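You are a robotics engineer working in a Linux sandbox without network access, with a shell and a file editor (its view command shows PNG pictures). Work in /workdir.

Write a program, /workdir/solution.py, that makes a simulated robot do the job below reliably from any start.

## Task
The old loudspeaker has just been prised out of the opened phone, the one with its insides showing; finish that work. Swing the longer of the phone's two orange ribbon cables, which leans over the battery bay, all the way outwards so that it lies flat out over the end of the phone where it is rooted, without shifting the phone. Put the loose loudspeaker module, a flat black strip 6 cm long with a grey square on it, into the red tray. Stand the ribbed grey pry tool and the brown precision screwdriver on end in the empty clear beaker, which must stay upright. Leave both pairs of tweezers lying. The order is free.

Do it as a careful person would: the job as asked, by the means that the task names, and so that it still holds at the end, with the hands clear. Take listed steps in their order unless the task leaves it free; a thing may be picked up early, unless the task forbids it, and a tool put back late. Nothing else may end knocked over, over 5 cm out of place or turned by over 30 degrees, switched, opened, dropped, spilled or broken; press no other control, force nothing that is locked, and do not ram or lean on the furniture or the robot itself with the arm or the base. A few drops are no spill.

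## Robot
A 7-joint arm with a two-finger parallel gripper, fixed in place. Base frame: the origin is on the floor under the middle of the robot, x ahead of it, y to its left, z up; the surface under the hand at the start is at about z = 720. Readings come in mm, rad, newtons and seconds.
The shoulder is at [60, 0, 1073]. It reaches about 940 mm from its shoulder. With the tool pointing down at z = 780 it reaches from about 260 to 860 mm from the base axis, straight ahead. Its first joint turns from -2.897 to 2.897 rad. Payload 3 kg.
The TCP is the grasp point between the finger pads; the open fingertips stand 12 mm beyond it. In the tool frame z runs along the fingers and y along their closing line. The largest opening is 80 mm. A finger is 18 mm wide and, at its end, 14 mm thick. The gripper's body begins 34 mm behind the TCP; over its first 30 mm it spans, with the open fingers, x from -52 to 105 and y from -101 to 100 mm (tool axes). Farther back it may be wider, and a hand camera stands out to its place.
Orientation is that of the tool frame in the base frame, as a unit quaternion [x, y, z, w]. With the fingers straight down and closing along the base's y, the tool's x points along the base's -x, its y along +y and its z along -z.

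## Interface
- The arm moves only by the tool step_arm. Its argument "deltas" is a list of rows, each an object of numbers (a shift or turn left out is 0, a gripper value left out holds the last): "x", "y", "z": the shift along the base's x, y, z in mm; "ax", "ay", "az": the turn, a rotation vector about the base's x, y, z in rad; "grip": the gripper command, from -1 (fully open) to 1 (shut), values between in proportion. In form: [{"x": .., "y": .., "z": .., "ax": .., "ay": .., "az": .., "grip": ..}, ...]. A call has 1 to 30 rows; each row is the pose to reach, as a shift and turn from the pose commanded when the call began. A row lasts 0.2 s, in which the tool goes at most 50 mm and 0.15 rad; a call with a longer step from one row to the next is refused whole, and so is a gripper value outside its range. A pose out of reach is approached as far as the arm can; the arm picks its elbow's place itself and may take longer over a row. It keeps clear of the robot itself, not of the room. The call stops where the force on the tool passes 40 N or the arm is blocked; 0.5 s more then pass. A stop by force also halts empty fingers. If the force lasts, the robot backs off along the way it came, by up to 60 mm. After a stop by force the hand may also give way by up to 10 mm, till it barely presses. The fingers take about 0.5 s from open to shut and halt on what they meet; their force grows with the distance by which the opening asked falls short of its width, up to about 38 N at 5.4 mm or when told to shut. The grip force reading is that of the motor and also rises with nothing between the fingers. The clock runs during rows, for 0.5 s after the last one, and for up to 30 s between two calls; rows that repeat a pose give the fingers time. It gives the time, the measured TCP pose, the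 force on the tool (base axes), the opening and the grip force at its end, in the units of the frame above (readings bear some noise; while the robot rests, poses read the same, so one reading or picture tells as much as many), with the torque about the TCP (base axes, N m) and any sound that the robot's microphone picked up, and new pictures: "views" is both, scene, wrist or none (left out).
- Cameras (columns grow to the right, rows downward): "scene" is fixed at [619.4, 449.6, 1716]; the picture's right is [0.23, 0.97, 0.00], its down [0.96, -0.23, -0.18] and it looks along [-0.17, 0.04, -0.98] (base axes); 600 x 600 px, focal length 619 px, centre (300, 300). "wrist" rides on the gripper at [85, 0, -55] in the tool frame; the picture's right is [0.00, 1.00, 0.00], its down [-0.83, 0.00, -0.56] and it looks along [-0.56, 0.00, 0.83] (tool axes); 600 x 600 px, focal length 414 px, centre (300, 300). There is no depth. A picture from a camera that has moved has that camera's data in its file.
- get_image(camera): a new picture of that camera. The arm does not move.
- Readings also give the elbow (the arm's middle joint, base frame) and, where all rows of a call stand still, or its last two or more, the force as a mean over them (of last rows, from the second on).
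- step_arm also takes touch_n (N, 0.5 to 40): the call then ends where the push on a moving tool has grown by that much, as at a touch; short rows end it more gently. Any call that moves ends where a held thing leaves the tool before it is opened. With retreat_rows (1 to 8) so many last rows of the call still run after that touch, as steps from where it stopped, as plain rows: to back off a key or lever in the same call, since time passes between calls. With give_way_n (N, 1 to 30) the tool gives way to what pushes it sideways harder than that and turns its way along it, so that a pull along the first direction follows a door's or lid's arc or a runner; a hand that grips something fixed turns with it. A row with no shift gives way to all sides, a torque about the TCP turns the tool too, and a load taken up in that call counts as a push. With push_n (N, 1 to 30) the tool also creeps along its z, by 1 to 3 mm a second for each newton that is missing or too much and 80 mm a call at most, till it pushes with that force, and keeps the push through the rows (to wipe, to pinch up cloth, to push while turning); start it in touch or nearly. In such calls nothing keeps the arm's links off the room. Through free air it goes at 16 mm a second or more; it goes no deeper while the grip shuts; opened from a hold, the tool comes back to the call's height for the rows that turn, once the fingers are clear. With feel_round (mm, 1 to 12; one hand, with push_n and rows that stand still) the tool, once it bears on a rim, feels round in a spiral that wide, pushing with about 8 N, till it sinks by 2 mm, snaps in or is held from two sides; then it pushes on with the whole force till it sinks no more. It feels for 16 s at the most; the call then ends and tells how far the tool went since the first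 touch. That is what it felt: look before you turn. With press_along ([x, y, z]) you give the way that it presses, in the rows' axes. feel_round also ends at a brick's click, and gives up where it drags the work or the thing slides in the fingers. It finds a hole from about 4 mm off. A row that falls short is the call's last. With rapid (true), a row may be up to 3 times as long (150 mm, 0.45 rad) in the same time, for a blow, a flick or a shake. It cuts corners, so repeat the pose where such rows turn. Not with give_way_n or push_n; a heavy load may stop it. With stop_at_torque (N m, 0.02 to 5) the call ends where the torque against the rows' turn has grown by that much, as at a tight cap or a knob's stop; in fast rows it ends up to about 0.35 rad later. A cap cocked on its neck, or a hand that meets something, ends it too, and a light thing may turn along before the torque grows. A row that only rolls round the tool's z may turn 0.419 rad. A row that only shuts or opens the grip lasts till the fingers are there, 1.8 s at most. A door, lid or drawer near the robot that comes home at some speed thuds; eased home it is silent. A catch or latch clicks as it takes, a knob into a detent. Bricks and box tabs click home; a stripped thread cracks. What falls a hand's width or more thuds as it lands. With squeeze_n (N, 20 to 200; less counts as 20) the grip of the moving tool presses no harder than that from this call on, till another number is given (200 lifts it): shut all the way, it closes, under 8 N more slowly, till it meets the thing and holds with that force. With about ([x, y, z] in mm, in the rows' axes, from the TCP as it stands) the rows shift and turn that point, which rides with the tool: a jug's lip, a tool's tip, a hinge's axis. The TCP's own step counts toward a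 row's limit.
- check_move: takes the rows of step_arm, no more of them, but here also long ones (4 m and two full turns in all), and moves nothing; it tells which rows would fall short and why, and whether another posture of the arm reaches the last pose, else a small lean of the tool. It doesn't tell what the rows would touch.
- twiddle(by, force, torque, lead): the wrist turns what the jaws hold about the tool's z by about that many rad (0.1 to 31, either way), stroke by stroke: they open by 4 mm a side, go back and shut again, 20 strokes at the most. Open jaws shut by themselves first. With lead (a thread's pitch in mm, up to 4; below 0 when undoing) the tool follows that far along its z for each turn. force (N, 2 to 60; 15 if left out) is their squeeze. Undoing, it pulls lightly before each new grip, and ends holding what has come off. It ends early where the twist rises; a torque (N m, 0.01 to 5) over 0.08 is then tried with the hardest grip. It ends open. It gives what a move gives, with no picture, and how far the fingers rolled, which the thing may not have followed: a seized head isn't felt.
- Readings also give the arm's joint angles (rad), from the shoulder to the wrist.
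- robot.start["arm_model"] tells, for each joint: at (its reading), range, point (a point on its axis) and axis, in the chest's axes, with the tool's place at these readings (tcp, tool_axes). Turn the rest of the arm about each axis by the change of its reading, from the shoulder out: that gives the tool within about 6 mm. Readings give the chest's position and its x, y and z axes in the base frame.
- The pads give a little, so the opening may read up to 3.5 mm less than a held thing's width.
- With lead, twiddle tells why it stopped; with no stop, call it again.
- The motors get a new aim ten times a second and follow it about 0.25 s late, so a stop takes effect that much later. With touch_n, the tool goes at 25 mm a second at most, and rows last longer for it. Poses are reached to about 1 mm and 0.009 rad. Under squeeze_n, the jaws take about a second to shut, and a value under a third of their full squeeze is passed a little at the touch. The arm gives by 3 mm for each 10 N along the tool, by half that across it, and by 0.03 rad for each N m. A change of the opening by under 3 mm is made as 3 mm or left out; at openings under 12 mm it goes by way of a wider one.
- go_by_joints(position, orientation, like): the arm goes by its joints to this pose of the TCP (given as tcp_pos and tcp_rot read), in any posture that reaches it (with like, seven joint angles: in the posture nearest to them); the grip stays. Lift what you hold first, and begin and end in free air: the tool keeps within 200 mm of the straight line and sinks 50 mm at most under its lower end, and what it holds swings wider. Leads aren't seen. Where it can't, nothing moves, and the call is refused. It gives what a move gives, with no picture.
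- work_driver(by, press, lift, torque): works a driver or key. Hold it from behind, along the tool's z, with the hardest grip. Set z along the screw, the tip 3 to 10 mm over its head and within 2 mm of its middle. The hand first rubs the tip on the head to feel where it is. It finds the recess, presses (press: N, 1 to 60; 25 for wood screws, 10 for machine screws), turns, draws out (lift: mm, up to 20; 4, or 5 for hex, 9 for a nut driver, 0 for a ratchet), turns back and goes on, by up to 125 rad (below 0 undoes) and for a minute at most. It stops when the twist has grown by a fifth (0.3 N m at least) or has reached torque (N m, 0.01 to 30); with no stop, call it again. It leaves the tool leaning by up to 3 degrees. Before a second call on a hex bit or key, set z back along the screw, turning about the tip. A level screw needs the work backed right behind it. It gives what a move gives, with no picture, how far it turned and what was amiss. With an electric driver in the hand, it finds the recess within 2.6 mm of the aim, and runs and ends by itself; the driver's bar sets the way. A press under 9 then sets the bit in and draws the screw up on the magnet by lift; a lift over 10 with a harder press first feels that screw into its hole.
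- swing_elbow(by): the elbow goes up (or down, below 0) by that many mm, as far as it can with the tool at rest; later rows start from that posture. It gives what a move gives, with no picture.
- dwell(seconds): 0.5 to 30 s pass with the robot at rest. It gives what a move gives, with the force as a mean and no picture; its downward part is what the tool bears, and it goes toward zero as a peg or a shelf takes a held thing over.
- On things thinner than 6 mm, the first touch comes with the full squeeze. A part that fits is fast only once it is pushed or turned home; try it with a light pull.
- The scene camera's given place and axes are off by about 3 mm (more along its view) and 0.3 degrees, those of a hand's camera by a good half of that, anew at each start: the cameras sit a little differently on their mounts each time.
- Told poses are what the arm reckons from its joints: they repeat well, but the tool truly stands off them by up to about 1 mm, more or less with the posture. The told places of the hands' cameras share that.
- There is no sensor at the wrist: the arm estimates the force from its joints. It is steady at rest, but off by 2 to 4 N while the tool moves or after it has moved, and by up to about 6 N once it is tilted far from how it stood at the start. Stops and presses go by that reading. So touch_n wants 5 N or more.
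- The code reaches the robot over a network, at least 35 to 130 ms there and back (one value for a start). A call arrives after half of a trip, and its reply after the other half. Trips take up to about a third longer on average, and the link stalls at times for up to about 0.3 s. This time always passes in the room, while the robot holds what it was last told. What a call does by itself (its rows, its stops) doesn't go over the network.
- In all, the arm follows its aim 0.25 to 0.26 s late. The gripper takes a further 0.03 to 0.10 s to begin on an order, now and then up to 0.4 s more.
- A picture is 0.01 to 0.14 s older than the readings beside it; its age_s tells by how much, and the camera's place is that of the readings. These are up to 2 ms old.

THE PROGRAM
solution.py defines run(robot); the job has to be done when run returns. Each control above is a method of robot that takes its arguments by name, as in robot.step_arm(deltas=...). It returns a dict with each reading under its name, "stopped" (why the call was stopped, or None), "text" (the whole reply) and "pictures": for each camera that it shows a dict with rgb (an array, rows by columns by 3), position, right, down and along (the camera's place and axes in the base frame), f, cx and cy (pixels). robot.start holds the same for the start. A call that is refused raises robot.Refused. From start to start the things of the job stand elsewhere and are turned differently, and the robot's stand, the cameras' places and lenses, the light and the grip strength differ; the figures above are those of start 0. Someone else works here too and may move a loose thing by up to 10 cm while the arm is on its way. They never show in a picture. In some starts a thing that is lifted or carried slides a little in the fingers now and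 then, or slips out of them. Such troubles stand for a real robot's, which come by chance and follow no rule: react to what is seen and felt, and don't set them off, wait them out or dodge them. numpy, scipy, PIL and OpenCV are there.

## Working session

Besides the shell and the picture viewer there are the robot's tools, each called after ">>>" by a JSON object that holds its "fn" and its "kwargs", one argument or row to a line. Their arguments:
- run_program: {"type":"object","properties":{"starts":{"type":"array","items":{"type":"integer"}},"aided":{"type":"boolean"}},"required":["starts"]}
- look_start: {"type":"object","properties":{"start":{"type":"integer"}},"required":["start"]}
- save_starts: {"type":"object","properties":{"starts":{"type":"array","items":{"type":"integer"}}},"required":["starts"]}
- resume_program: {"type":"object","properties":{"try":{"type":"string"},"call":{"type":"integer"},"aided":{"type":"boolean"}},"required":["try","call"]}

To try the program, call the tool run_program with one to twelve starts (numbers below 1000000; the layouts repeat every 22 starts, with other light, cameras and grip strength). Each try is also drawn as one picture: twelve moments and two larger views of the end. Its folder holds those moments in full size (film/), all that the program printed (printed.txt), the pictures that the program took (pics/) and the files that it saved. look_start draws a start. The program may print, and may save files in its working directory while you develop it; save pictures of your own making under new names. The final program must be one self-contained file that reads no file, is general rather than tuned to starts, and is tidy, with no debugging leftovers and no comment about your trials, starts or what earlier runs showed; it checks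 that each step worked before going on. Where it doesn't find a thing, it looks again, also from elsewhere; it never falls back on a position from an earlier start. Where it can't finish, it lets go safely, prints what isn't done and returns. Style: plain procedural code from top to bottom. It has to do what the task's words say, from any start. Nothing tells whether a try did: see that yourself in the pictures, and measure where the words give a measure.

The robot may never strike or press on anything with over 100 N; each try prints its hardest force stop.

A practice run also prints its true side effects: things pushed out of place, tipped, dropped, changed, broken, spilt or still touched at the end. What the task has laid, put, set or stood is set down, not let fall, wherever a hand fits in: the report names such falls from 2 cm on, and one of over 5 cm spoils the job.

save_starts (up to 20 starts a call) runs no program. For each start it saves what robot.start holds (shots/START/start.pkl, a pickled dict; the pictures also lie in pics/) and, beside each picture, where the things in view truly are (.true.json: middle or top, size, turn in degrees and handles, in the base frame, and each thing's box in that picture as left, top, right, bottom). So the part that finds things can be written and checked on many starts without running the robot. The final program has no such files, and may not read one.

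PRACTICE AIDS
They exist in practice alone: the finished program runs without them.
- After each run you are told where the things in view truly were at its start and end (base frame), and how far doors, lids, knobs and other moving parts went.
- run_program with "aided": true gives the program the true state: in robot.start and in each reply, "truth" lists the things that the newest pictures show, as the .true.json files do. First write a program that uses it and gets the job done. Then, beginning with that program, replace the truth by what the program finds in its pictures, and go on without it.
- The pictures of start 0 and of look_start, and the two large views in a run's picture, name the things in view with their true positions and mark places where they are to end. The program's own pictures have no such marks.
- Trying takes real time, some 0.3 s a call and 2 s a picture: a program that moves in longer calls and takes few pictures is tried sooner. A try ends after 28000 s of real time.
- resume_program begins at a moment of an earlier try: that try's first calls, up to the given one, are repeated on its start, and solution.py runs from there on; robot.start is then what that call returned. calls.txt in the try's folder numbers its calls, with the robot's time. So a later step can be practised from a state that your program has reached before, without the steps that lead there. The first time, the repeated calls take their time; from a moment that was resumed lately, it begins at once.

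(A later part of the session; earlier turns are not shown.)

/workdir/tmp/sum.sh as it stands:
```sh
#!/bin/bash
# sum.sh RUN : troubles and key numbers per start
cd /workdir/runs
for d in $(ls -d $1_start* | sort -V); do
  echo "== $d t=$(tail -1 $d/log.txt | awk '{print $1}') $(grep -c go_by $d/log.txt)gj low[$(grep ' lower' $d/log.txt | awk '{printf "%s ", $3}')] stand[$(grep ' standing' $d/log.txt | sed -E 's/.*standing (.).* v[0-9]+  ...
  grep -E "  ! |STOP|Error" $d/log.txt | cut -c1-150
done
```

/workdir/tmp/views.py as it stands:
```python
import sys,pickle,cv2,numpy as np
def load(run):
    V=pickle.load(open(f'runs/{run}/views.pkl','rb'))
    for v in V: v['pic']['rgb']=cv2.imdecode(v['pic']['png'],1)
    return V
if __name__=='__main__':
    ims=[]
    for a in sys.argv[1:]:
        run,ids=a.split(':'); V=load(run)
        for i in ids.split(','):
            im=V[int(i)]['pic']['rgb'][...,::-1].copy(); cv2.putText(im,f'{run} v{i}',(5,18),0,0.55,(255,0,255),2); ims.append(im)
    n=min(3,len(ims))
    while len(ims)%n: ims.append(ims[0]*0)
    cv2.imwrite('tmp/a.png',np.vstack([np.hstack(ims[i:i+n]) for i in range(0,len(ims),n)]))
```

>>> {"fn": "run_program", "kwargs": {
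  "starts": [9,10,11,12,13,14,15,16,17,18],
  "aided": true
}}

```text
start 9: the program ran to its end; ended at 371 s after 146 calls; force stops 0; side effects: speaker was dropped, not set down; old loudspeaker module was let fall 22 cm into its place; picture: runs/011_start9/film.png
truly, at the start (base frame, mm): wide orange flat cable middle [545.0, 91.0, 734.0], turned to 158.0 degrees (shut 0.0, open 180.0); old loudspeaker module middle [663.0, 45.0, 722.0], turned -135.0 degrees; red job tray middle [702.0, -323.0, 745.0], turned -117.0 degrees; ribbed pry tool middle [697.0, 272.0, 724.0], turned 126.0 degrees; clear water beaker middle [769.0, 60.0, 778.0], turned -24.0 degrees; precision screwdriver middle [694.0, 216.0, 726.0], turned -82.0 degrees; wide cable plug middle [585.0, 127.0, 764.0], turned to -11.0 degrees (shut -25.0, open 1.0)
truly, at the end (base frame, mm): wide orange flat cable middle [525.0, 64.0, 727.0], turned to -0.0 degrees (shut 0.0, open 180.0); old loudspeaker module middle [705.0, -331.0, 726.0], turned -176.0 degrees; red job tray middle [702.0, -323.0, 745.0], turned -117.0 degrees; ribbed pry tool middle [774.0, 55.0, 794.0], turned 143.0 degrees; clear water beaker middle [769.0, 60.0, 778.0], turned -24.0 degrees; precision screwdriver middle [771.0, 50.0, 776.0], turned -74.0 degrees; swivel cap middle [776.0, 32.0, 831.0], turned to 4.0 degrees (shut 0.0, open 360.0); white pry card middle [730.0, 137.0, 720.0], turned -135.0 degrees; small steel bracket middle [645.0, 90.0, 720.0], turned -135.0 degrees; blue flux box middle [817.0, 165.0, 750.0], turned -91.0 degrees; front camera module middle [591.0, 54.0, 722.0], turned -102.0 degrees; solder paste box middle [807.0, 202.0, 738.0], turned -160.0 degrees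; sim eject pin middle [723.0, 204.0, 720.0], turned -135.0 degrees; wipes box middle [889.0, 179.0, 761.0], turned -92.0 degrees; clear parts tub middle [855.0, 204.0, 750.0], turned -91.0 degrees; navy tin lid middle [800.0, 236.0, 736.0], turned -135.0 degrees
truly, parts that move: wide orange flat cable turns from 0 (shut) to 180 (open) degrees: 158 at the start, -0 to 158 on the way, -0 at the end; wide cable plug turns from -25 (shut) to 1 (open) degrees: -11 at the start, -25 to 1 on the way, 1 at the end; ports drawer slides from 0 (shut) to 105 (open) mm: 0 at the start, 0 to 0 on the way, 0 at the end; old phone battery pull tab turns from -9 (shut) to 180 (open) degrees: -9 at the start, -9 to -9 on the way, -9 at the end; old phone battery lead turns from -10 (shut) to 170 (open) degrees: -0.1 at the start, -0.1 to -0.1 on the way, -0.1 at the end; brackets drawer slides from 0 (shut) to 105 (open) mm: 0 at the start, 0 to 0 on the way, 0 at the end; cameras drawer slides from 0 (shut) to 105 (open) mm: 0 at the start, 0 to 0 on the way, 0 at the end; wide cable middle turns from -25 (shut) to 1 (open) degrees: -7.1 at the start, -25 to -3.7 on the way, -3.7 at the end
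stow_speaker: it slipped out of the fingers
All done.

start 10: the program ran to its end; ended at 397 s after 157 calls; force stops 0; side effects: none; picture: runs/011_start10/film.png
truly, at the start (base frame, mm): wide orange flat cable middle [371.0, 400.0, 734.0], turned to 158.0 degrees (shut 0.0, open 180.0); old loudspeaker module middle [487.0, 450.0, 722.0], turned -90.0 degrees; red job tray middle [763.0, 138.0, 745.0], turned 168.0 degrees; ribbed pry tool middle [351.0, 635.0, 724.0], turned 171.0 degrees; clear water beaker middle [591.0, 541.0, 778.0], turned 86.0 degrees; precision screwdriver middle [388.0, 594.0, 726.0], turned -37.0 degrees; ports drawer middle [549.0, 67.0, 839.0], slid to 0.0 (shut 0.0, open 105.0); brackets drawer middle [549.0, 67.0, 788.0], slid to 0.0 (shut 0.0, open 105.0); cameras drawer middle [549.0, -20.0, 839.0], slid to 0.0 (shut 0.0, open 105.0); small parts cabinet middle [545.0, -20.0, 798.0], turned 90.0 degrees; trays drawer middle [549.0, -20.0, 788.0], slid to 0.0 (shut 0.0, open 105.0); old phone battery pull tab middle [436.0, 256.0, 722.0], turned to -9.0 degrees (shut -9.0, open 180.0); scrap drawer middle [549.0, 67.0, 737.0], slid to 0.0 (shut 0.0, open 105.0); old phone battery middle [408.0, 284.0, 722.0], turned -136.0 degrees; old phone battery lead middle [430.0, 335.0, 723.0], turned to -0.1 degrees (shut -10.0, open 170.0); speakers drawer middle [549.0, -107.0, 839.0], slid to 0.0 (shut 0.0, open 105.0)
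truly, at the end (base frame, mm): wide orange flat cable middle [375.0, 367.0, 727.0], turned to 1.2 degrees (shut 0.0, open 180.0); old loudspeaker module middle [764.0, 138.0, 726.0], turned -132.0 degrees; red job tray middle [763.0, 138.0, 745.0], turned 168.0 degrees; ribbed pry tool middle [613.0, 547.0, 800.0], turned 150.0 degrees; clear water beaker middle [591.0, 541.0, 778.0], turned 86.0 degrees; precision screwdriver middle [601.0, 538.0, 776.0], turned -26.0 degrees; swivel cap middle [617.0, 530.0, 831.0], turned to 13.9 degrees (shut 0.0, open 360.0); blue flux box middle [511.0, 644.0, 750.0], turned -46.0 degrees; white pry card middle [469.0, 563.0, 720.0], turned -90.0 degrees; small steel bracket middle [442.0, 470.0, 720.0], turned -90.0 degrees; wipes box middle [552.0, 705.0, 761.0], turned -47.0 degrees; solder paste box middle [478.0, 664.0, 738.0], turned -115.0 degrees; clear parts tub middle [510.0, 698.0, 750.0], turned -46.0 degrees; sim eject pin middle [417.0, 606.0, 720.0], turned -90.0 degrees; black port tester middle [552.0, 705.0, 736.0], turned -44.0 degrees; navy tin lid middle [449.0, 683.0, 736.0], turned -90.0 degrees
truly, parts that move: wide orange flat cable turns from 0 (shut) to 180 (open) degrees: 158 at the start, 1.2 to 158 on the way, 1.2 at the end; ports drawer slides from 0 (shut) to 105 (open) mm: 0 at the start, 0 to 0 on the way, 0 at the end; brackets drawer slides from 0 (shut) to 105 (open) mm: 0 at the start, 0 to 0 on the way, 0 at the end; cameras drawer slides from 0 (shut) to 105 (open) mm: 0 at the start, 0 to 0 on the way, 0 at the end; trays drawer slides from 0 (shut) to 105 (open) mm: 0 at the start, 0 to 0 on the way, 0 at the end; old phone battery pull tab turns from -9 (shut) to 180 (open) degrees: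 -9 at the start, -9 to -9 on the way, -9 at the end; scrap drawer slides from 0 (shut) to 105 (open) mm: 0 at the start, 0 to 0 on the way, 0 at the end; old phone battery lead turns from -10 (shut) to 170 (open) degrees: -0.1 at the start, -0.1 to -0.1 on the way, -0.1 at the end
All done.

start 11: the program ran to its end; ended at 398 s after 156 calls; force stops 0; side effects: none; picture: runs/011_start11/film.png
truly, at the start (base frame, mm): wide orange flat cable middle [471.0, 400.0, 734.0], turned to 158.0 degrees (shut 0.0, open 180.0); old loudspeaker module middle [587.0, 450.0, 722.0], turned -90.0 degrees; red job tray middle [685.0, 280.0, 745.0], turned -90.0 degrees; ribbed pry tool middle [451.0, 635.0, 724.0], turned 171.0 degrees; clear water beaker middle [675.0, 487.0, 778.0], turned 51.0 degrees; precision screwdriver middle [489.0, 594.0, 726.0], turned -37.0 degrees; ports drawer middle [649.0, 67.0, 839.0], slid to 0.0 (shut 0.0, open 105.0); small parts cabinet middle [645.0, -20.0, 798.0], turned 90.0 degrees; brackets drawer middle [649.0, 67.0, 788.0], slid to 0.0 (shut 0.0, open 105.0)
truly, at the end (base frame, mm): old loudspeaker module middle [707.0, 277.0, 726.0], turned -176.0 degrees; red job tray middle [685.0, 280.0, 745.0], turned -90.0 degrees; ribbed pry tool middle [696.0, 490.0, 799.0], turned 149.0 degrees; clear water beaker middle [675.0, 487.0, 778.0], turned 51.0 degrees; precision screwdriver middle [683.0, 482.0, 776.0], turned -27.0 degrees; swivel cap middle [700.0, 473.0, 831.0], turned to -35.2 degrees (shut 0.0, open 360.0); small steel bracket middle [542.0, 470.0, 720.0], turned -90.0 degrees; white pry card middle [569.0, 563.0, 720.0], turned -90.0 degrees; blue flux box middle [611.0, 644.0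, 750.0], turned -46.0 degrees; sim eject pin middle [517.0, 606.0, 720.0], turned -90.0 degrees; solder paste box middle [579.0, 663.0, 738.0], turned -115.0 degrees; old phone battery lead middle [530.0, 335.0, 723.0], turned to -0.1 degrees (shut -10.0, open 170.0); opened phone middle [446.0, 433.0, 724.0], turned -92.0 degrees; wipes box middle [652.0, 705.0, 761.0], turned -47.0 degrees; teal phone middle [835.0, 440.0, 724.0], turned -94.0 degrees; clear parts tub middle [610.0, 698.0, 750.0], turned -46.0 degrees
truly, parts that move: wide orange flat cable turns from 0 (shut) to 180 (open) degrees: 158 at the start, 0.6 to 158 on the way, 0.6 at the end; ports drawer slides from 0 (shut) to 105 (open) mm: 0 at the start, 0 to 0 on the way, 0 at the end; brackets drawer slides from 0 (shut) to 105 (open) mm: 0 at the start, 0 to 0 on the way, 0 at the end; short brown flat cable turns from 0 (shut) to 100 (open) degrees: -0 at the start, -0 to -0 on the way, -0 at the end; wide cable middle turns from -25 (shut) to 1 (open) degrees: -7.1 at the start, -25 to -0.5 on the way, -0.5 at the end; wide cable plug turns from -25 (shut) to 1 (open) degrees: -11 at the start, -25 to -7.4 on the way, -7.4 at the end; old phone battery pull tab turns from -9 (shut) to 180 (open) degrees: -9 at the start, -9 to -9 on the way, -9 at the end; old phone battery lead turns from -10 (shut) to 170 (open) degrees: -0.1 at the start, -0.1 to -0.1 on the way, -0.1 at the end
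All done.

start 12: the program ran to its end; ended at 495 s after 201 calls; force stops 0; side effects: none; picture: runs/011_start12/film.png
truly, at the start (base frame, mm): wide orange flat cable middle [421.0, 350.0, 734.0], turned to 158.0 degrees (shut 0.0, open 180.0); old loudspeaker module middle [537.0, 400.0, 722.0], turned -90.0 degrees; red job tray middle [678.0, 234.0, 745.0], turned -93.0 degrees; ribbed pry tool middle [401.0, 585.0, 724.0], turned 171.0 degrees; clear water beaker middle [632.0, 484.0, 778.0], turned -131.0 degrees; precision screwdriver middle [438.0, 544.0, 726.0], turned -37.0 degrees; ports drawer middle [599.0, 17.0, 839.0], slid to 0.0 (shut 0.0, open 105.0); brackets drawer middle [599.0, 17.0, 788.0], slid to 0.0 (shut 0.0, open 105.0); old phone battery pull tab middle [486.0, 206.0, 722.0], turned to -9.0 degrees (shut -9.0, open 180.0); old phone battery middle [458.0, 234.0, 722.0], turned -136.0 degrees; old phone battery lead middle [480.0, 285.0, 723.0], turned to -0.1 degrees (shut -10.0, open 170.0); small parts cabinet middle [595.0, -70.0, 798.0], turned 90.0 degrees; wide cable plug middle [424.0, 404.0, 764.0], turned to -11.0 degrees (shut -25.0, open 1.0); scrap drawer middle [599.0, 17.0, 737.0], slid to 0.0 (shut 0.0, open 105.0); wide cable middle middle [423.0, 378.0, 747.0], turned to -7.1 degrees (shut -25.0, open 1.0); front camera module middle [480.0, 356.0, 722.0], turned -57.0 degrees
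truly, at the end (base frame, mm): wide orange flat cable middle [426.0, 317.0, 727.0], turned to 1.0 degrees (shut 0.0, open 180.0); old loudspeaker module middle [679.0, 235.0, 726.0], turned -153.0 degrees; red job tray middle [678.0, 234.0, 745.0], turned -93.0 degrees; ribbed pry tool middle [654.0, 484.0, 800.0], turned 137.0 degrees; clear water beaker middle [632.0, 484.0, 778.0], turned -132.0 degrees; precision screwdriver middle [627.0, 482.0, 770.0], turned -28.0 degrees; swivel cap middle [655.0, 467.0, 819.0], turned to 6.0 degrees (shut 0.0, open 360.0); blue flux box middle [561.0, 594.0, 750.0], turned -46.0 degrees; white pry card middle [519.0, 513.0, 720.0], turned -90.0 degrees; small steel bracket middle [492.0, 420.0, 720.0], turned -90.0 degrees; solder paste box middle [528.0, 614.0, 738.0], turned -115.0 degrees; wipes box middle [602.0, 655.0, 761.0], turned -47.0 degrees; front camera module middle [480.0, 356.0, 722.0], turned -57.0 degrees; sim eject pin middle [467.0, 556.0, 720.0], turned -90.0 degrees; clear parts tub middle [560.0, 648.0, 750.0], turned -46.0 degrees; black port tester middle [602.0, 655.0, 736.0], turned -44.0 degrees
truly, parts that move: wide orange flat cable turns from 0 (shut) to 180 (open) degrees: 158 at the start, 1 to 158 on the way, 1 at the end; ports drawer slides from 0 (shut) to 105 (open) mm: 0 at the start, 0 to 0 on the way, 0 at the end; brackets drawer slides from 0 (shut) to 105 (open) mm: 0 at the start, 0 to 0 on the way, 0 at the end; old phone battery pull tab turns from -9 (shut) to 180 (open) degrees: -9 at the start, -9 to -9 on the way, -9 at the end; old phone battery lead turns from -10 (shut) to 170 (open) degrees: -0.1 at the start, -0.1 to -0.1 on the way, -0.1 at the end; wide cable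 plug turns from -25 (shut) to 1 (open) degrees: -11 at the start, -25 to -2.9 on the way, -2.9 at the end; scrap drawer slides from 0 (shut) to 105 (open) mm: 0 at the start, 0 to 0 on the way, 0 at the end; wide cable middle turns from -25 (shut) to 1 (open) degrees: -7.1 at the start, -25 to -3.4 on the way, -3.4 at the end
stow_speaker: it slipped out of the fingers
check_speaker: the loudspeaker is not in the tray
stand_tool: it slipped out of the fingers
check_tool: the screwdriver does not stand in the beaker
All done.

start 13: the program ran to its end; ended at 399 s after 158 calls; force stops 0; side effects: none; picture: runs/011_start13/film.png
truly, at the start (base frame, mm): wide orange flat cable middle [421.0, 350.0, 734.0], turned to 158.0 degrees (shut 0.0, open 180.0); old loudspeaker module middle [537.0, 400.0, 722.0], turned -90.0 degrees; red job tray middle [675.0, 212.0, 745.0], turned 84.0 degrees; ribbed pry tool middle [401.0, 585.0, 724.0], turned 171.0 degrees; clear water beaker middle [625.0, 388.0, 778.0], turned 170.0 degrees; precision screwdriver middle [439.0, 544.0, 726.0], turned -37.0 degrees; wide cable plug middle [424.0, 403.0, 764.0], turned to -11.0 degrees (shut -25.0, open 1.0); wide cable middle middle [423.0, 378.0, 747.0], turned to -7.1 degrees (shut -25.0, open 1.0); old phone battery middle [458.0, 234.0, 722.0], turned -136.0 degrees; short brown flat cable middle [371.0, 356.0, 723.0], turned to -0.0 degrees (shut 0.0, open 100.0)
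truly, at the end (base frame, mm): wide orange flat cable middle [426.0, 316.0, 727.0], turned to 0.2 degrees (shut 0.0, open 180.0); old loudspeaker module middle [678.0, 235.0, 726.0], turned 174.0 degrees; red job tray middle [675.0, 212.0, 745.0], turned 84.0 degrees; ribbed pry tool middle [640.0, 440.0, 794.0], turned -178.0 degrees; clear water beaker middle [633.0, 439.0, 778.0], turned 170.0 degrees; precision screwdriver middle [642.0, 433.0, 776.0], turned -37.0 degrees; swivel cap middle [656.0, 422.0, 832.0], turned to -3.8 degrees (shut 0.0, open 360.0); small steel bracket middle [492.0, 420.0, 720.0], turned -90.0 degrees; white pry card middle [519.0, 513.0, 720.0], turned -90.0 degrees; front camera module middle [480.0, 356.0, 722.0], turned -57.0 degrees; blue flux box middle [561.0, 594.0, 750.0], turned -46.0 degrees; sim eject pin middle [467.0, 556.0, 720.0], turned -90.0 degrees; solder paste box middle [529.0, 613.0, 738.0], turned -115.0 degrees; teal phone middle [785.0, 390.0, 724.0], turned -94.0 degrees; opened phone middle [396.0, 384.0, 724.0], turned -92.0 degrees; wide cable middle middle [434.0, 286.0, 726.0], turned to -4.0 degrees (shut -25.0, open 1.0)
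truly, parts that move: wide orange flat cable turns from 0 (shut) to 180 (open) degrees: 158 at the start, 0.2 to 158 on the way, 0.2 at the end; wide cable plug turns from -25 (shut) to 1 (open) degrees: -11 at the start, -25 to 1 on the way, 1 at the end; wide cable middle turns from -25 (shut) to 1 (open) degrees: -7.1 at the start, -25 to -4 on the way, -4 at the end; short brown flat cable turns from 0 (shut) to 100 (open) degrees: -0 at the start, -0 to -0 on the way, -0 at the end; old phone battery pull tab turns from -9 (shut) to 180 (open) degrees: -9 at the start, -9 to -9 on the way, -9 at the end; old phone battery lead turns from -10 (shut) to 170 (open) degrees: -0.1 at the start, -0.1 to -0.1 on the way, -0.1 at the end; ports drawer slides from 0 (shut) to 105 (open) mm: 0 at the start, 0 to 0 on the way, 0 at the end; swivel cap turns from 0 (shut) to 360 (open) degrees: 0 at the start, -3.8 to 8.3 on the way, -3.8 at the end
All done.

start 14: the program ran to its end; ended at 442 s after 169 calls; force stops 0; side effects: none; picture: runs/011_start14/film.png
truly, at the start (base frame, mm): wide orange flat cable middle [321.0, 500.0, 734.0], turned to 158.0 degrees (shut 0.0, open 180.0); old loudspeaker module middle [437.0, 550.0, 722.0], turned -90.0 degrees; red job tray middle [560.0, 369.0, 745.0], turned 85.0 degrees; ribbed pry tool middle [301.0, 735.0, 724.0], turned 171.0 degrees; clear water beaker middle [533.0, 586.0, 778.0], turned -36.0 degrees; precision screwdriver middle [338.0, 694.0, 726.0], turned -37.0 degrees; short brown flat cable middle [271.0, 506.0, 723.0], turned to -0.0 degrees (shut 0.0, open 100.0); wide cable plug middle [324.0, 554.0, 764.0], turned to -11.0 degrees (shut -25.0, open 1.0); wide cable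 middle middle [323.0, 528.0, 747.0], turned to -7.1 degrees (shut -25.0, open 1.0); old phone battery middle [358.0, 384.0, 722.0], turned -136.0 degrees; opened phone middle [296.0, 533.0, 724.0], turned -92.0 degrees; old phone battery pull tab middle [386.0, 356.0, 722.0], turned to -9.0 degrees (shut -9.0, open 180.0); old phone battery lead middle [380.0, 435.0, 723.0], turned to -0.1 degrees (shut -10.0, open 170.0)
truly, at the end (base frame, mm): wide orange flat cable middle [326.0, 466.0, 727.0], turned to 1.1 degrees (shut 0.0, open 180.0); old loudspeaker module middle [562.0, 391.0, 726.0], turned 85.0 degrees; red job tray middle [560.0, 369.0, 745.0], turned 85.0 degrees; ribbed pry tool middle [539.0, 589.0, 794.0], turned -153.0 degrees; clear water beaker middle [533.0, 586.0, 778.0], turned -36.0 degrees; precision screwdriver middle [542.0, 585.0, 775.0], turned -12.0 degrees; swivel cap middle [561.0, 581.0, 831.0], turned to -7.0 degrees (shut 0.0, open 360.0); small steel bracket middle [392.0, 570.0, 720.0], turned -90.0 degrees; white pry card middle [419.0, 663.0, 720.0], turned -90.0 degrees; front camera module middle [380.0, 506.0, 722.0], turned -57.0 degrees; blue flux box middle [461.0, 744.0, 750.0], turned -46.0 degrees; teal phone middle [685.0, 540.0, 724.0], turned -94.0 degrees; solder paste box middle [428.0, 764.0, 738.0], turned -115.0 degrees; sim eject pin middle [367.0, 706.0, 720.0], turned -90.0 degrees; red phone middle [685.0, 650.0, 724.0], turned -82.0 degrees; opened phone middle [296.0, 534.0, 724.0], turned -92.0 degrees
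truly, parts that move: wide orange flat cable turns from 0 (shut) to 180 (open) degrees: 158 at the start, 1.1 to 158 on the way, 1.1 at the end; short brown flat cable turns from 0 (shut) to 100 (open) degrees: -0 at the start, -0 to -0 on the way, -0 at the end; wide cable plug turns from -25 (shut) to 1 (open) degrees: -11 at the start, -25 to 1 on the way, 1 at the end; wide cable middle turns from -25 (shut) to 1 (open) degrees: -7.1 at the start, -25 to -5.5 on the way, -5.5 at the end; old phone battery pull tab turns from -9 (shut) to 180 (open) degrees: -9 at the start, -9 to -9 on the way, -9 at the end; old phone battery lead turns from -10 (shut) to 170 (open) degrees: -0.1 at the start, -0.1 to -0.1 on the way, -0.1 at the end; ports drawer slides from 0 (shut) to 105 (open) mm: 0 at the start, 0 to 0 on the way, 0 at the end; cameras drawer slides from 0 (shut) to 105 (open) mm: 0 at the start, 0 to 0 on the way, 0 at the end
stow_speaker: the loudspeaker is not where it was
check_speaker: the loudspeaker is not in the tray
All done.

start 15: the program ran to its end; ended at 388 s after 154 calls; force stops 0; side effects: none; picture: runs/011_start15/film.png
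truly, at the start (base frame, mm): wide orange flat cable middle [545.0, 91.0, 734.0], turned to 158.0 degrees (shut 0.0, open 180.0); old loudspeaker module middle [663.0, 45.0, 722.0], turned -135.0 degrees; red job tray middle [612.0, -145.0, 745.0], turned -135.0 degrees; ribbed pry tool middle [697.0, 272.0, 724.0], turned 126.0 degrees; clear water beaker middle [925.0, 64.0, 778.0], turned 136.0 degrees; precision screwdriver middle [694.0, 216.0, 726.0], turned -82.0 degrees; ports drawer middle [436.0, -270.0, 839.0], slid to 0.0 (shut 0.0, open 105.0); old phone battery middle [489.0, -17.0, 722.0], turned 180.0 degrees; old phone battery pull tab middle [490.0, -56.0, 722.0], turned to -9.0 degrees (shut -9.0, open 180.0); brackets drawer middle [436.0, -270.0, 788.0], slid to 0.0 (shut 0.0, open 105.0); cameras drawer middle [374.0, -332.0, 839.0], slid to 0.0 (shut 0.0, open 105.0); old phone battery lead middle [541.0, 4.0, 723.0], turned to -0.1 degrees (shut -10.0, open 170.0); small parts cabinet middle [371.0, -329.0, 798.0], turned 45.0 degrees; wide cable middle middle [566.0, 110.0, 747.0], turned to -7.1 degrees (shut -25.0, open 1.0); wide cable plug middle [585.0, 127.0, 764.0], turned to -11.0 degrees (shut -25.0, open 1.0); short brown flat cable middle [514.0, 131.0, 723.0], turned to -0.0 degrees (shut 0.0, open 100.0)
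truly, at the end (base frame, mm): old loudspeaker module middle [612.0, -146.0, 726.0], turned -135.0 degrees; red job tray middle [612.0, -145.0, 745.0], turned -135.0 degrees; ribbed pry tool middle [935.0, 84.0, 801.0], turned -152.0 degrees; clear water beaker middle [925.0, 64.0, 778.0], turned 137.0 degrees; precision screwdriver middle [936.0, 68.0, 776.0], turned 36.0 degrees; swivel cap middle [950.0, 78.0, 832.0], turned to 2.7 degrees (shut 0.0, open 360.0); wipes box middle [889.0, 179.0, 761.0], turned -92.0 degrees; blue flux box middle [817.0, 165.0, 750.0], turned -91.0 degrees; black port tester middle [889.0, 179.0, 736.0], turned -89.0 degrees; clear parts tub middle [854.0, 204.0, 750.0], turned -91.0 degrees; stickers box middle [895.0, 226.0, 754.0], turned -90.0 degrees; solder paste box middle [807.0, 202.0, 738.0], turned -160.0 degrees; red phone middle [909.0, -60.0, 724.0], turned -127.0 degrees; amber heat tape roll middle [842.0, 230.0, 740.0], turned -135.0 degrees; black circuit board middle [1036.0, 46.0, 721.0], turned -143.0 degrees; navy tin lid middle [800.0, 236.0, 736.0], turned -135.0 degrees
truly, parts that move: wide orange flat cable turns from 0 (shut) to 180 (open) degrees: 158 at the start, 0 to 158 on the way, 0 at the end; ports drawer slides from 0 (shut) to 105 (open) mm: 0 at the start, 0 to 0 on the way, 0 at the end; old phone battery pull tab turns from -9 (shut) to 180 (open) degrees: -9 at the start, -9 to -9 on the way, -9 at the end; brackets drawer slides from 0 (shut) to 105 (open) mm: 0 at the start, 0 to 0 on the way, 0 at the end; cameras drawer slides from 0 (shut) to 105 (open) mm: 0 at the start, 0 to 0 on the way, 0 at the end; old phone battery lead turns from -10 (shut) to 170 (open) degrees: -0.1 at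 the start, -0.1 to -0.1 on the way, -0.1 at the end; wide cable middle turns from -25 (shut) to 1 (open) degrees: -7.1 at the start, -25 to -0.2 on the way, -0.2 at the end; wide cable plug turns from -25 (shut) to 1 (open) degrees: -11 at the start, -25 to -6.1 on the way, -6.1 at the end
All done.

start 16: the program ran to its end; ended at 404 s after 162 calls; force stops 0; side effects: none; picture: runs/011_start16/film.png
truly, at the start (base frame, mm): wide orange flat cable middle [321.0, 500.0, 734.0], turned to 158.0 degrees (shut 0.0, open 180.0); old loudspeaker module middle [437.0, 550.0, 722.0], turned -90.0 degrees; red job tray middle [715.0, 346.0, 745.0], turned 81.0 degrees; ribbed pry tool middle [301.0, 735.0, 724.0], turned 171.0 degrees; clear water beaker middle [532.0, 593.0, 778.0], turned 154.0 degrees; precision screwdriver middle [339.0, 694.0, 726.0], turned -37.0 degrees; ports drawer middle [499.0, 167.0, 839.0], slid to 0.0 (shut 0.0, open 105.0); cameras drawer middle [499.0, 80.0, 839.0], slid to 0.0 (shut 0.0, open 105.0); brackets drawer middle [499.0, 167.0, 788.0], slid to 0.0 (shut 0.0, open 105.0); small parts cabinet middle [495.0, 80.0, 798.0], turned 90.0 degrees; trays drawer middle [499.0, 80.0, 788.0], slid to 0.0 (shut 0.0, open 105.0); speakers drawer middle [499.0, -7.0, 839.0], slid to 0.0 (shut 0.0, open 105.0); scrap drawer middle [499.0, 167.0, 737.0], slid to 0.0 (shut 0.0, open 105.0); old phone battery pull tab middle [387.0, 356.0, 722.0], turned to -9.0 degrees (shut -9.0, open 180.0); old phone battery middle [358.0, 384.0, 722.0], turned -136.0 degrees
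truly, at the end (base frame, mm): wide orange flat cable middle [326.0, 467.0, 727.0], turned to 1.3 degrees (shut 0.0, open 180.0); old loudspeaker module middle [712.0, 320.0, 726.0], turned -9.0 degrees; red job tray middle [716.0, 346.0, 745.0], turned 81.0 degrees; ribbed pry tool middle [541.0, 649.0, 799.0], turned 179.0 degrees; clear water beaker middle [525.0, 659.0, 778.0], turned 151.0 degrees; precision screwdriver middle [538.0, 660.0, 777.0], turned 2.0 degrees; swivel cap middle [553.0, 661.0, 833.0], turned to -9.0 degrees (shut 0.0, open 360.0); blue flux box middle [461.0, 744.0, 750.0], turned -46.0 degrees; white pry card middle [419.0, 663.0, 720.0], turned -90.0 degrees; solder paste box middle [429.0, 763.0, 738.0], turned -115.0 degrees; wipes box middle [502.0, 805.0, 761.0], turned -47.0 degrees; clear parts tub middle [460.0, 798.0, 750.0], turned -46.0 degrees; sim eject pin middle [367.0, 706.0, 720.0], turned -90.0 degrees; black port tester middle [502.0, 805.0, 736.0], turned -44.0 degrees; navy tin lid middle [399.0, 783.0, 736.0], turned -90.0 degrees; amber heat tape roll middle [433.0, 808.0, 740.0], turned -90.0 degrees
truly, parts that move: wide orange flat cable turns from 0 (shut) to 180 (open) degrees: 158 at the start, 1.3 to 158 on the way, 1.3 at the end; ports drawer slides from 0 (shut) to 105 (open) mm: 0 at the start, 0 to 0 on the way, 0 at the end; cameras drawer slides from 0 (shut) to 105 (open) mm: 0 at the start, 0 to 0 on the way, 0 at the end; brackets drawer slides from 0 (shut) to 105 (open) mm: 0 at the start, 0 to 0 on the way, 0 at the end; trays drawer slides from 0 (shut) to 105 (open) mm: 0 at the start, 0 to 0 on the way, 0 at the end; speakers drawer slides from 0 (shut) to 105 (open) mm: 0 at the start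, 0 to 0 on the way, 0 at the end; scrap drawer slides from 0 (shut) to 105 (open) mm: 0 at the start, 0 to 0 on the way, 0 at the end; old phone battery pull tab turns from -9 (shut) to 180 (open) degrees: -9 at the start, -9 to -9 on the way, -9 at the end
All done.

start 17: the program ran to its end; ended at 494 s after 185 calls; force stops 0; side effects: none; picture: runs/011_start17/film.png
truly, at the start (base frame, mm): wide orange flat cable middle [421.0, 450.0, 734.0], turned to 158.0 degrees (shut 0.0, open 180.0); old loudspeaker module middle [537.0, 500.0, 722.0], turned -90.0 degrees; red job tray middle [826.0, 291.0, 745.0], turned 97.0 degrees; ribbed pry tool middle [401.0, 685.0, 724.0], turned 171.0 degrees; clear water beaker middle [650.0, 583.0, 778.0], turned -177.0 degrees; precision screwdriver middle [439.0, 644.0, 726.0], turned -37.0 degrees; wide cable plug middle [424.0, 503.0, 764.0], turned to -11.0 degrees (shut -25.0, open 1.0); ports drawer middle [599.0, 117.0, 839.0], slid to 0.0 (shut 0.0, open 105.0); old phone battery middle [458.0, 334.0, 722.0], turned -136.0 degrees; wide cable middle middle [423.0, 478.0, 747.0], turned to -7.1 degrees (shut -25.0, open 1.0); old phone battery pull tab middle [487.0, 306.0, 722.0], turned to -9.0 degrees (shut -9.0, open 180.0); old phone battery lead middle [480.0, 385.0, 723.0], turned to -0.1 degrees (shut -10.0, open 170.0); short brown flat cable middle [371.0, 456.0, 723.0], turned to -0.0 degrees (shut 0.0, open 100.0); front camera module middle [480.0, 456.0, 722.0], turned -57.0 degrees
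truly, at the end (base frame, mm): wide orange flat cable middle [426.0, 417.0, 728.0], turned to 2.3 degrees (shut 0.0, open 180.0); old loudspeaker module middle [801.0, 314.0, 726.0], turned -114.0 degrees; red job tray middle [826.0, 291.0, 745.0], turned 97.0 degrees; ribbed pry tool middle [653.0, 589.0, 794.0], turned -109.0 degrees; clear water beaker middle [650.0, 583.0, 778.0], turned -177.0 degrees; precision screwdriver middle [646.0, 595.0, 777.0], turned 102.0 degrees; swivel cap middle [642.0, 610.0, 833.0], turned to -409.8 degrees (shut 0.0, open 360.0); blue flux box middle [561.0, 694.0, 750.0], turned -46.0 degrees; white pry card middle [519.0, 613.0, 720.0], turned -90.0 degrees; wipes box middle [602.0, 755.0, 761.0], turned -47.0 degrees; solder paste box middle [529.0, 713.0, 738.0], turned -115.0 degrees; red phone middle [785.0, 600.0, 724.0], turned -82.0 degrees; front camera module middle [480.0, 456.0, 722.0], turned -57.0 degrees; clear parts tub middle [560.0, 748.0, 750.0], turned -46.0 degrees; sim eject pin middle [467.0, 656.0, 720.0], turned -90.0 degrees; teal phone middle [785.0, 490.0, 724.0], turned -94.0 degrees
truly, parts that move: wide orange flat cable turns from 0 (shut) to 180 (open) degrees: 158 at the start, 2.3 to 158 on the way, 2.3 at the end; wide cable plug turns from -25 (shut) to 1 (open) degrees: -11 at the start, -25 to 1 on the way, 1 at the end; ports drawer slides from 0 (shut) to 105 (open) mm: 0 at the start, 0 to 0 on the way, 0 at the end; wide cable middle turns from -25 (shut) to 1 (open) degrees: -7.1 at the start, -25 to -7.1 on the way, -7.5 at the end; old phone battery pull tab turns from -9 (shut) to 180 (open) degrees: -9 at the start, -9 to -9 on the way, -9 at the end; old phone battery lead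 turns from -10 (shut) to 170 (open) degrees: -0.1 at the start, -0.1 to -0.1 on the way, -0.1 at the end; short brown flat cable turns from 0 (shut) to 100 (open) degrees: -0 at the start, -0 to -0 on the way, -0 at the end; brackets drawer slides from 0 (shut) to 105 (open) mm: 0 at the start, 0 to 0 on the way, 0 at the end
stand_tool: the fingers did not close on the screwdriver
check_tool: the screwdriver does not stand in the beaker
All done.

start 18: the program ran to its end; ended at 405 s after 157 calls; force stops 0; side effects: none; picture: runs/011_start18/film.png
truly, at the start (base frame, mm): wide orange flat cable middle [521.0, 450.0, 734.0], turned to 158.0 degrees (shut 0.0, open 180.0); old loudspeaker module middle [637.0, 500.0, 722.0], turned -90.0 degrees; red job tray middle [771.0, 325.0, 745.0], turned 94.0 degrees; ribbed pry tool middle [501.0, 685.0, 724.0], turned 171.0 degrees; clear water beaker middle [695.0, 588.0, 778.0], turned -165.0 degrees; precision screwdriver middle [538.0, 644.0, 726.0], turned -37.0 degrees; ports drawer middle [699.0, 117.0, 839.0], slid to 0.0 (shut 0.0, open 105.0); cameras drawer middle [699.0, 30.0, 839.0], slid to 0.0 (shut 0.0, open 105.0); small parts cabinet middle [695.0, 30.0, 798.0], turned 90.0 degrees; speakers drawer middle [699.0, -57.0, 839.0], slid to 0.0 (shut 0.0, open 105.0); brackets drawer middle [699.0, 117.0, 788.0], slid to 0.0 (shut 0.0, open 105.0); trays drawer middle [699.0, 30.0, 788.0], slid to 0.0 (shut 0.0, open 105.0); motors drawer middle [699.0, -57.0, 788.0], slid to 0.0 (shut 0.0, open 105.0); scrap drawer middle [699.0, 117.0, 737.0], slid to 0.0 (shut 0.0, open 105.0); screws drawer middle [699.0, 30.0, 737.0], slid to 0.0 (shut 0.0, open 105.0); old phone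 battery pull tab middle [586.0, 306.0, 722.0], turned to -9.0 degrees (shut -9.0, open 180.0)
truly, at the end (base frame, mm): wide orange flat cable middle [526.0, 416.0, 727.0], turned to 0.1 degrees (shut 0.0, open 180.0); old loudspeaker module middle [773.0, 323.0, 726.0], turned -178.0 degrees; red job tray middle [771.0, 325.0, 745.0], turned 93.0 degrees; ribbed pry tool middle [692.0, 609.0, 800.0], turned -121.0 degrees; clear water beaker middle [695.0, 588.0, 778.0], turned -165.0 degrees; precision screwdriver middle [701.0, 597.0, 776.0], turned 65.0 degrees; swivel cap middle [709.0, 613.0, 831.0], turned to 8.0 degrees (shut 0.0, open 360.0); white pry card middle [619.0, 613.0, 720.0], turned -90.0 degrees; blue flux box middle [661.0, 694.0, 750.0], turned -46.0 degrees; small steel bracket middle [592.0, 520.0, 720.0], turned -90.0 degrees; solder paste box middle [628.0, 714.0, 738.0], turned -115.0 degrees; sim eject pin middle [567.0, 656.0, 720.0], turned -90.0 degrees; front camera module middle [580.0, 456.0, 722.0], turned -57.0 degrees; wipes box middle [702.0, 755.0, 761.0], turned -47.0 degrees; navy tin lid middle [599.0, 733.0, 736.0], turned -90.0 degrees; clear parts tub middle [660.0, 748.0, 750.0], turned -46.0 degrees
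truly, parts that move: wide orange flat cable turns from 0 (shut) to 180 (open) degrees: 158 at the start, 0.1 to 158 on the way, 0.1 at the end; ports drawer slides from 0 (shut) to 105 (open) mm: 0 at the start, 0 to 0 on the way, 0 at the end; cameras drawer slides from 0 (shut) to 105 (open) mm: 0 at the start, 0 to 0 on the way, 0 at the end; speakers drawer slides from 0 (shut) to 105 (open) mm: 0 at the start, 0 to 0 on the way, 0 at the end; brackets drawer slides from 0 (shut) to 105 (open) mm: 0 at the start, 0 to 0 on the way, 0 at the end; trays drawer slides from 0 (shut) to 105 (open) mm: 0 at the start, 0 to 0 on the way, 0 at the end; motors drawer slides from 0 (shut) to 105 (open) mm: 0 at the start, 0 to 0 on the way, 0 at the end; scrap drawer slides from 0 (shut) to 105 (open) mm: 0 at the start, 0 to 0 on the way, 0 at the end
All done.
```

```bash
cd /workdir && tmp/sum.sh 011; echo; grep -B6 -A12 "! stow_speaker" runs/011_start9/log.txt | cut -c1-170; echo; grep -B7 -A9 "! stow_speaker\|! stand_tool" runs/011_start12/log.txt | cut -c1-170;  echo; grep -B7 -A9 "! stand_tool" runs/011_start17/log.txt | cut -c1-170
```

```text
== 011_start9 t=368 0gj low[0.4 0.7 -0.1 0.0 -0.1 0.5 -0.2 0.2 1.3 ] stand[s0.63 p0.80 s0.68 p0.82 ] cab[-2.5/-0.0 -2.5/-0.0 ] All done.
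  105   STOP stopped in row 14: the held thing left the tool; the commanded pose is now the measured one [ 697.1 -265.4  973.6] 0.0 [1.3, -0.6, -0.3]
  105   ! stow_speaker it slipped out of the fingers
== 011_start10 t=394 0gj low[0.5 0.8 0.5 -0.1 0.2 0.6 0.3 -0.3 -0.1 0.5 ] stand[s0.64 p0.42 p0.52 s0.70 p0.67 ] cab[-2.5/1.2 -2.0/1.2 ] All done.
== 011_start11 t=395 0gj low[0.3 0.6 0.4 -0.4 0.8 0.5 0.6 0.0 0.4 0.2 ] stand[s0.66 p0.71 s0.70 p0.67 ] cab[-1.5/0.6 -1.0/0.6 ] All done.
== 011_start12 t=492 1gj low[0.6 0.2 1.0 0.4 -0.1 0.0 0.0 0.1 0.2 0.1 0.2 -0.1 ] stand[s0.18 s0.16 s0.31 s0.33 s0.59 p0.63 s0.86 p0.74 ] cab[-2.5/1.0 -1.5/1.0 ] All done.
   94   ! stow_speaker it slipped out of the fingers
  101   ! check_speaker the loudspeaker is not in the tray
  248   STOP stopped in row 5: the held thing left the tool; the commanded pose is now the measured one [315.6 473.6 760.4] 0.0 [0.7, 0.5, -1.6]
  248   ! stand_tool it slipped out of the fingers
  277   ! check_tool the screwdriver does not stand in the beaker
== 011_start13 t=396 1gj low[0.6 0.8 0.8 0.0 0.3 -0.2 0.4 -0.1 0.1 2.2 ] stand[s0.62 p0.77 s0.63 p0.77 ] cab[-2.5/0.2 -3.0/0.2 ] All done.
== 011_start14 t=440 1gj low[0.5 1.1 0.4 0.0 0.3 0.2 0.2 0.0 0.3 -0.6 ] stand[s0.54 p0.46 s0.58 p0.63 ] cab[-2.5/1.1 -2.5/1.1 ] All done.
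   94   ! confirm the loudspeaker is not where it was
   94   ! stow_speaker the loudspeaker is not where it was
  101   ! check_speaker the loudspeaker is not in the tray
== 011_start15 t=385 0gj low[1.7 0.8 1.4 0.8 1.3 -1.5 1.7 -0.3 1.1 1.8 ] stand[s0.57 p0.68 s0.52 p0.64 ] cab[-1.5/0.0 -1.5/0.0 ] All done.
== 011_start16 t=402 2gj low[0.4 0.8 0.4 -0.1 0.1 -0.4 0.4 -0.4 0.3 1.1 ] stand[s0.60 p0.76 s0.59 p0.79 ] cab[-2.0/1.3 -2.0/1.3 ] All done.
== 011_start17 t=491 2gj low[0.4 0.1 0.3 0.6 -0.1 -0.3 0.7 0.1 2.1 0.1 2.0 ] stand[s0.18 s0.27 s0.24 s0.26 s0.55 p0.58 s0.52 p0.73 ] cab[-2.0/2.3 -2.0/2.3 ] All done.
  223   ! stand_tool the fingers did not close on the screwdriver
  253   ! check_tool the screwdriver does not stand in the beaker
== 011_start18 t=402 0gj low[1.1 0.8 1.0 0.1 0.5 -0.5 1.0 -0.3 0.6 2.4 ] stand[s0.59 p0.58 s0.64 p0.55 ] cab[-2.5/0.1 -2.5/0.1 ] All done.

   78   search loudspeaker v6 wrist 0.92 [662.3  45.3] 315 err [0.7 0.3]
   78   plan 0.7 [12.4 99.  60.1 60.1 21.6] z [ 24 -24 -94] roll -0.00 [663.9  43.7 734.3] {'opening': 35.0, 'final': 1.0}
   90   confirm loudspeaker v7 0.66 [ 0. -1.] 0.002 err [0.6 1.3]
   96   lower 0.4 touch [-0.4, -1.4, 0.8]
   98   grip 0.0 -> 19.8 30.7
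  105   STOP stopped in row 14: the held thing left the tool; the commanded pose is now the measured one [ 697.1 -265.4  973.6] 0.0 [1.3, -0.6, -0.3]
  105   ! stow_speaker it slipped out of the fingers
  106   grip 22.0 -> 22.0 0.1
  108 free_hand done cpu 29
  110     truth old loudspeaker module ([705.0, -331.0, 726.0], -176.0, 0, None) [724.0, 727.0]
  110   search red tray v8 wrist 0.96 [ 701.5 -322.9] 333 err [0.5 0.1]
  110   search loudspeaker v8 wrist 0.92 [ 702.9 -331.8] 275 err [-0.7  2.2]
  110 check_speaker done cpu 30
  116   search red tray v9 scene 0.97 [ 699.9 -325. ] 333 err [1.  2.7]
  116   search beaker v9 scene 0.99 [767.4  60. ] 0 err [1.6 0. ]
  116   search opened phone v9 scene 0.81 [550.1 131.5] 223 
  116 survey done cpu 37
  116   search screwdriver v9 scene 0.47 0.35 0.28 [690.1 211.6] 101 err [-1.4 -4.4]
  132   search screwdriver v10 wrist 0.57 [691.  212.8] 99 err [-2.3 -3.4]

   58 survey done cpu 23
   58   search loudspeaker v5 scene 0.90 0.37 0.35 [540.8 401.4] 0 err [-3.8 -1.3]
   72   search loudspeaker v6 wrist 0.93 [537.7 401.4] 0 err [-0.7 -1.4]
   72   plan 0.2 [13.3  9.7 62.5 62.5 22.7] z [   0    0 -100] roll 0.00 [530.7 401.4 732. ] {'opening': 35.0, 'final': 1.0}
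   84   confirm loudspeaker v7 0.67 [-1.1 -1.3] 0.002 err [ 0.4 -0.1]
   90   lower 0.6 touch [-1.4, 0.8, 2.0]
   92   grip 0.0 -> 19.8 31.7
   94   ! stow_speaker it slipped out of the fingers
   95   grip 22.0 -> 22.0 0.1
   96 free_hand done cpu 27
  101     truth old loudspeaker module ([538.0, 404.0, 722.0], -104.0, 0, None) [720.0, 723.0]
  101   search red tray v8 wrist 0.98 [677.2 234.7] 177 err [-0.8  0.7]
  101   search loudspeaker v8 wrist 0.24 [741.2 418.5] 176 err [201.8  27.8]
  101   ! check_speaker the loudspeaker is not in the tray
  108   search red tray v9 scene 0.99 [680.8 235.8] -3 err [-2.8 -1.9]
  108   search beaker v9 scene 0.95 [633.7 485. ] 0 err [-1.7 -1. ]
  108   search opened phone v9 scene 0.79 [400.3 384.9] 268 
--
  224     truth precision screwdriver ([310.0, 517.0, 726.0], -81.0, 21, None) [718.0, 735.0]
  224   search screwdriver v17 wrist 0.56 [309.1 514.4] 101 err [-2.6 -1.2]
  224   plan 0.1 [99.  99.  99.  99.  12.1] z [-11  70 -71] roll -0.00 [317.8 473.4 734.9] {'opening': 23.0, 'final': 1.0}
  238   confirm screwdriver v18 0.61 [0.  2.4] 0.002 err [-1.9 -1.4]
  245   lower 0.0 touch [0.7, 0.4, 0.1]
  247   grip 0.0 -> 8.6 32.3
  248   STOP stopped in row 5: the held thing left the tool; the commanded pose is now the measured one [315.6 473.6 760.4] 0.0 [0.7, 0.5, -1.6]
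  248   ! stand_tool it slipped out of the fingers
  249   grip 22.0 -> 22.0 0.1
  251 free_hand done cpu 54
  256   search beaker v19 wrist 0.91 [629.4 484.7] 0 err [ 2.6 -0.7]
  256   standing screwdriver v19 0.18 [24.7 20.1] [-10.3  32.8]
  266   standing screwdriver v20 0.16 [  0.1 -30. ] [ 14.3 -30.5]
  271   standing screwdriver v21 0.31 [-30.   -5.1] [-30.  -14.8]
  277   standing screwdriver v22 0.33 [ 19.9 -25.1] [ 11.9 -31.1]
  277   ! check_tool the screwdriver does not stand in the beaker
  281   search red tray v23 scene 0.97 [682.  235.8] 177 err [3.9 2. ]

  193   grip 21.4 -> 21.3 0.1
  199     truth precision screwdriver ([533.0, 511.0, 726.0], -84.0, 2, None) [719.0, 734.0]
  199   search screwdriver v13 wrist 0.44 [529.6 506.2] 97 err [-0.6 -3.8]
  199   plan 0.1 [73.3 44.2 99.  99.  10.9] z [ -8  70 -71] roll -0.00 [538.7 466.6 734.9] {'opening': 23.0, 'final': 1.0}
  214   confirm screwdriver v14 0.44 [-0.4  0.9] 0.003 err [-1. -0.]
  221   lower -0.1 touch [0.1, -0.3, -0.2]
  223   grip 0.0 -> 0.0 22.3
  223   ! stand_tool the fingers did not close on the screwdriver
  225   grip 22.0 -> 22.0 0.1
  226 free_hand done cpu 49
  239     truth precision screwdriver ([585.0, 484.0, 726.0], -114.0, 45, None) [717.0, 736.0]
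  239   search beaker v15 wrist 0.90 [650.6 583.4] 0 err [-0.6 -0.4]
  239   standing screwdriver v15 0.18 [-24.6  20. ] [19.1 19.3]
  241   standing screwdriver v16 0.27 [ 5.1 20.1] [15.5 30.8]
  246   standing screwdriver v17 0.24 [-30.  -14.9] [-31.8  -8.7]
  253   standing screwdriver v18 0.26 [-14.9 -30. ] [  0.9 -33.3]
  253   ! check_tool the screwdriver does not stand in the beaker
```

```bash
cd /workdir && cat > tmp/bk.py <<'EOF'
import sys,re
sys.path.insert(0,'tmp')
from views import load
import glob
for run in sorted(glob.glob('runs/011_start*')):
    r=run.split('/')[1]; V=load(r)
    ids=[i for i,v in enumerate(V) if len(v['load']) and v['camera']=='scene']
    print(r,[i-1 for i in ids])
EOF
python3 tmp/bk.py
```

```text
011_start10 [16, 18, 27, 29]
011_start11 [16, 18, 27, 29]
011_start12 [27, 29, 38, 40]
011_start13 [17, 19, 28, 30]
011_start14 [20, 22, 31, 33]
011_start15 [16, 18, 27, 29]
011_start16 [17, 19, 28, 30]
011_start17 [23, 25, 34, 36]
011_start18 [16, 18, 27, 29]
011_start9 [15, 17, 26, 28]
```

```bash
cd /workdir && python3 tmp/views.py 011_start10:16,18,19 011_start15:27,29,30 && echo ok
```

```text
ok
```

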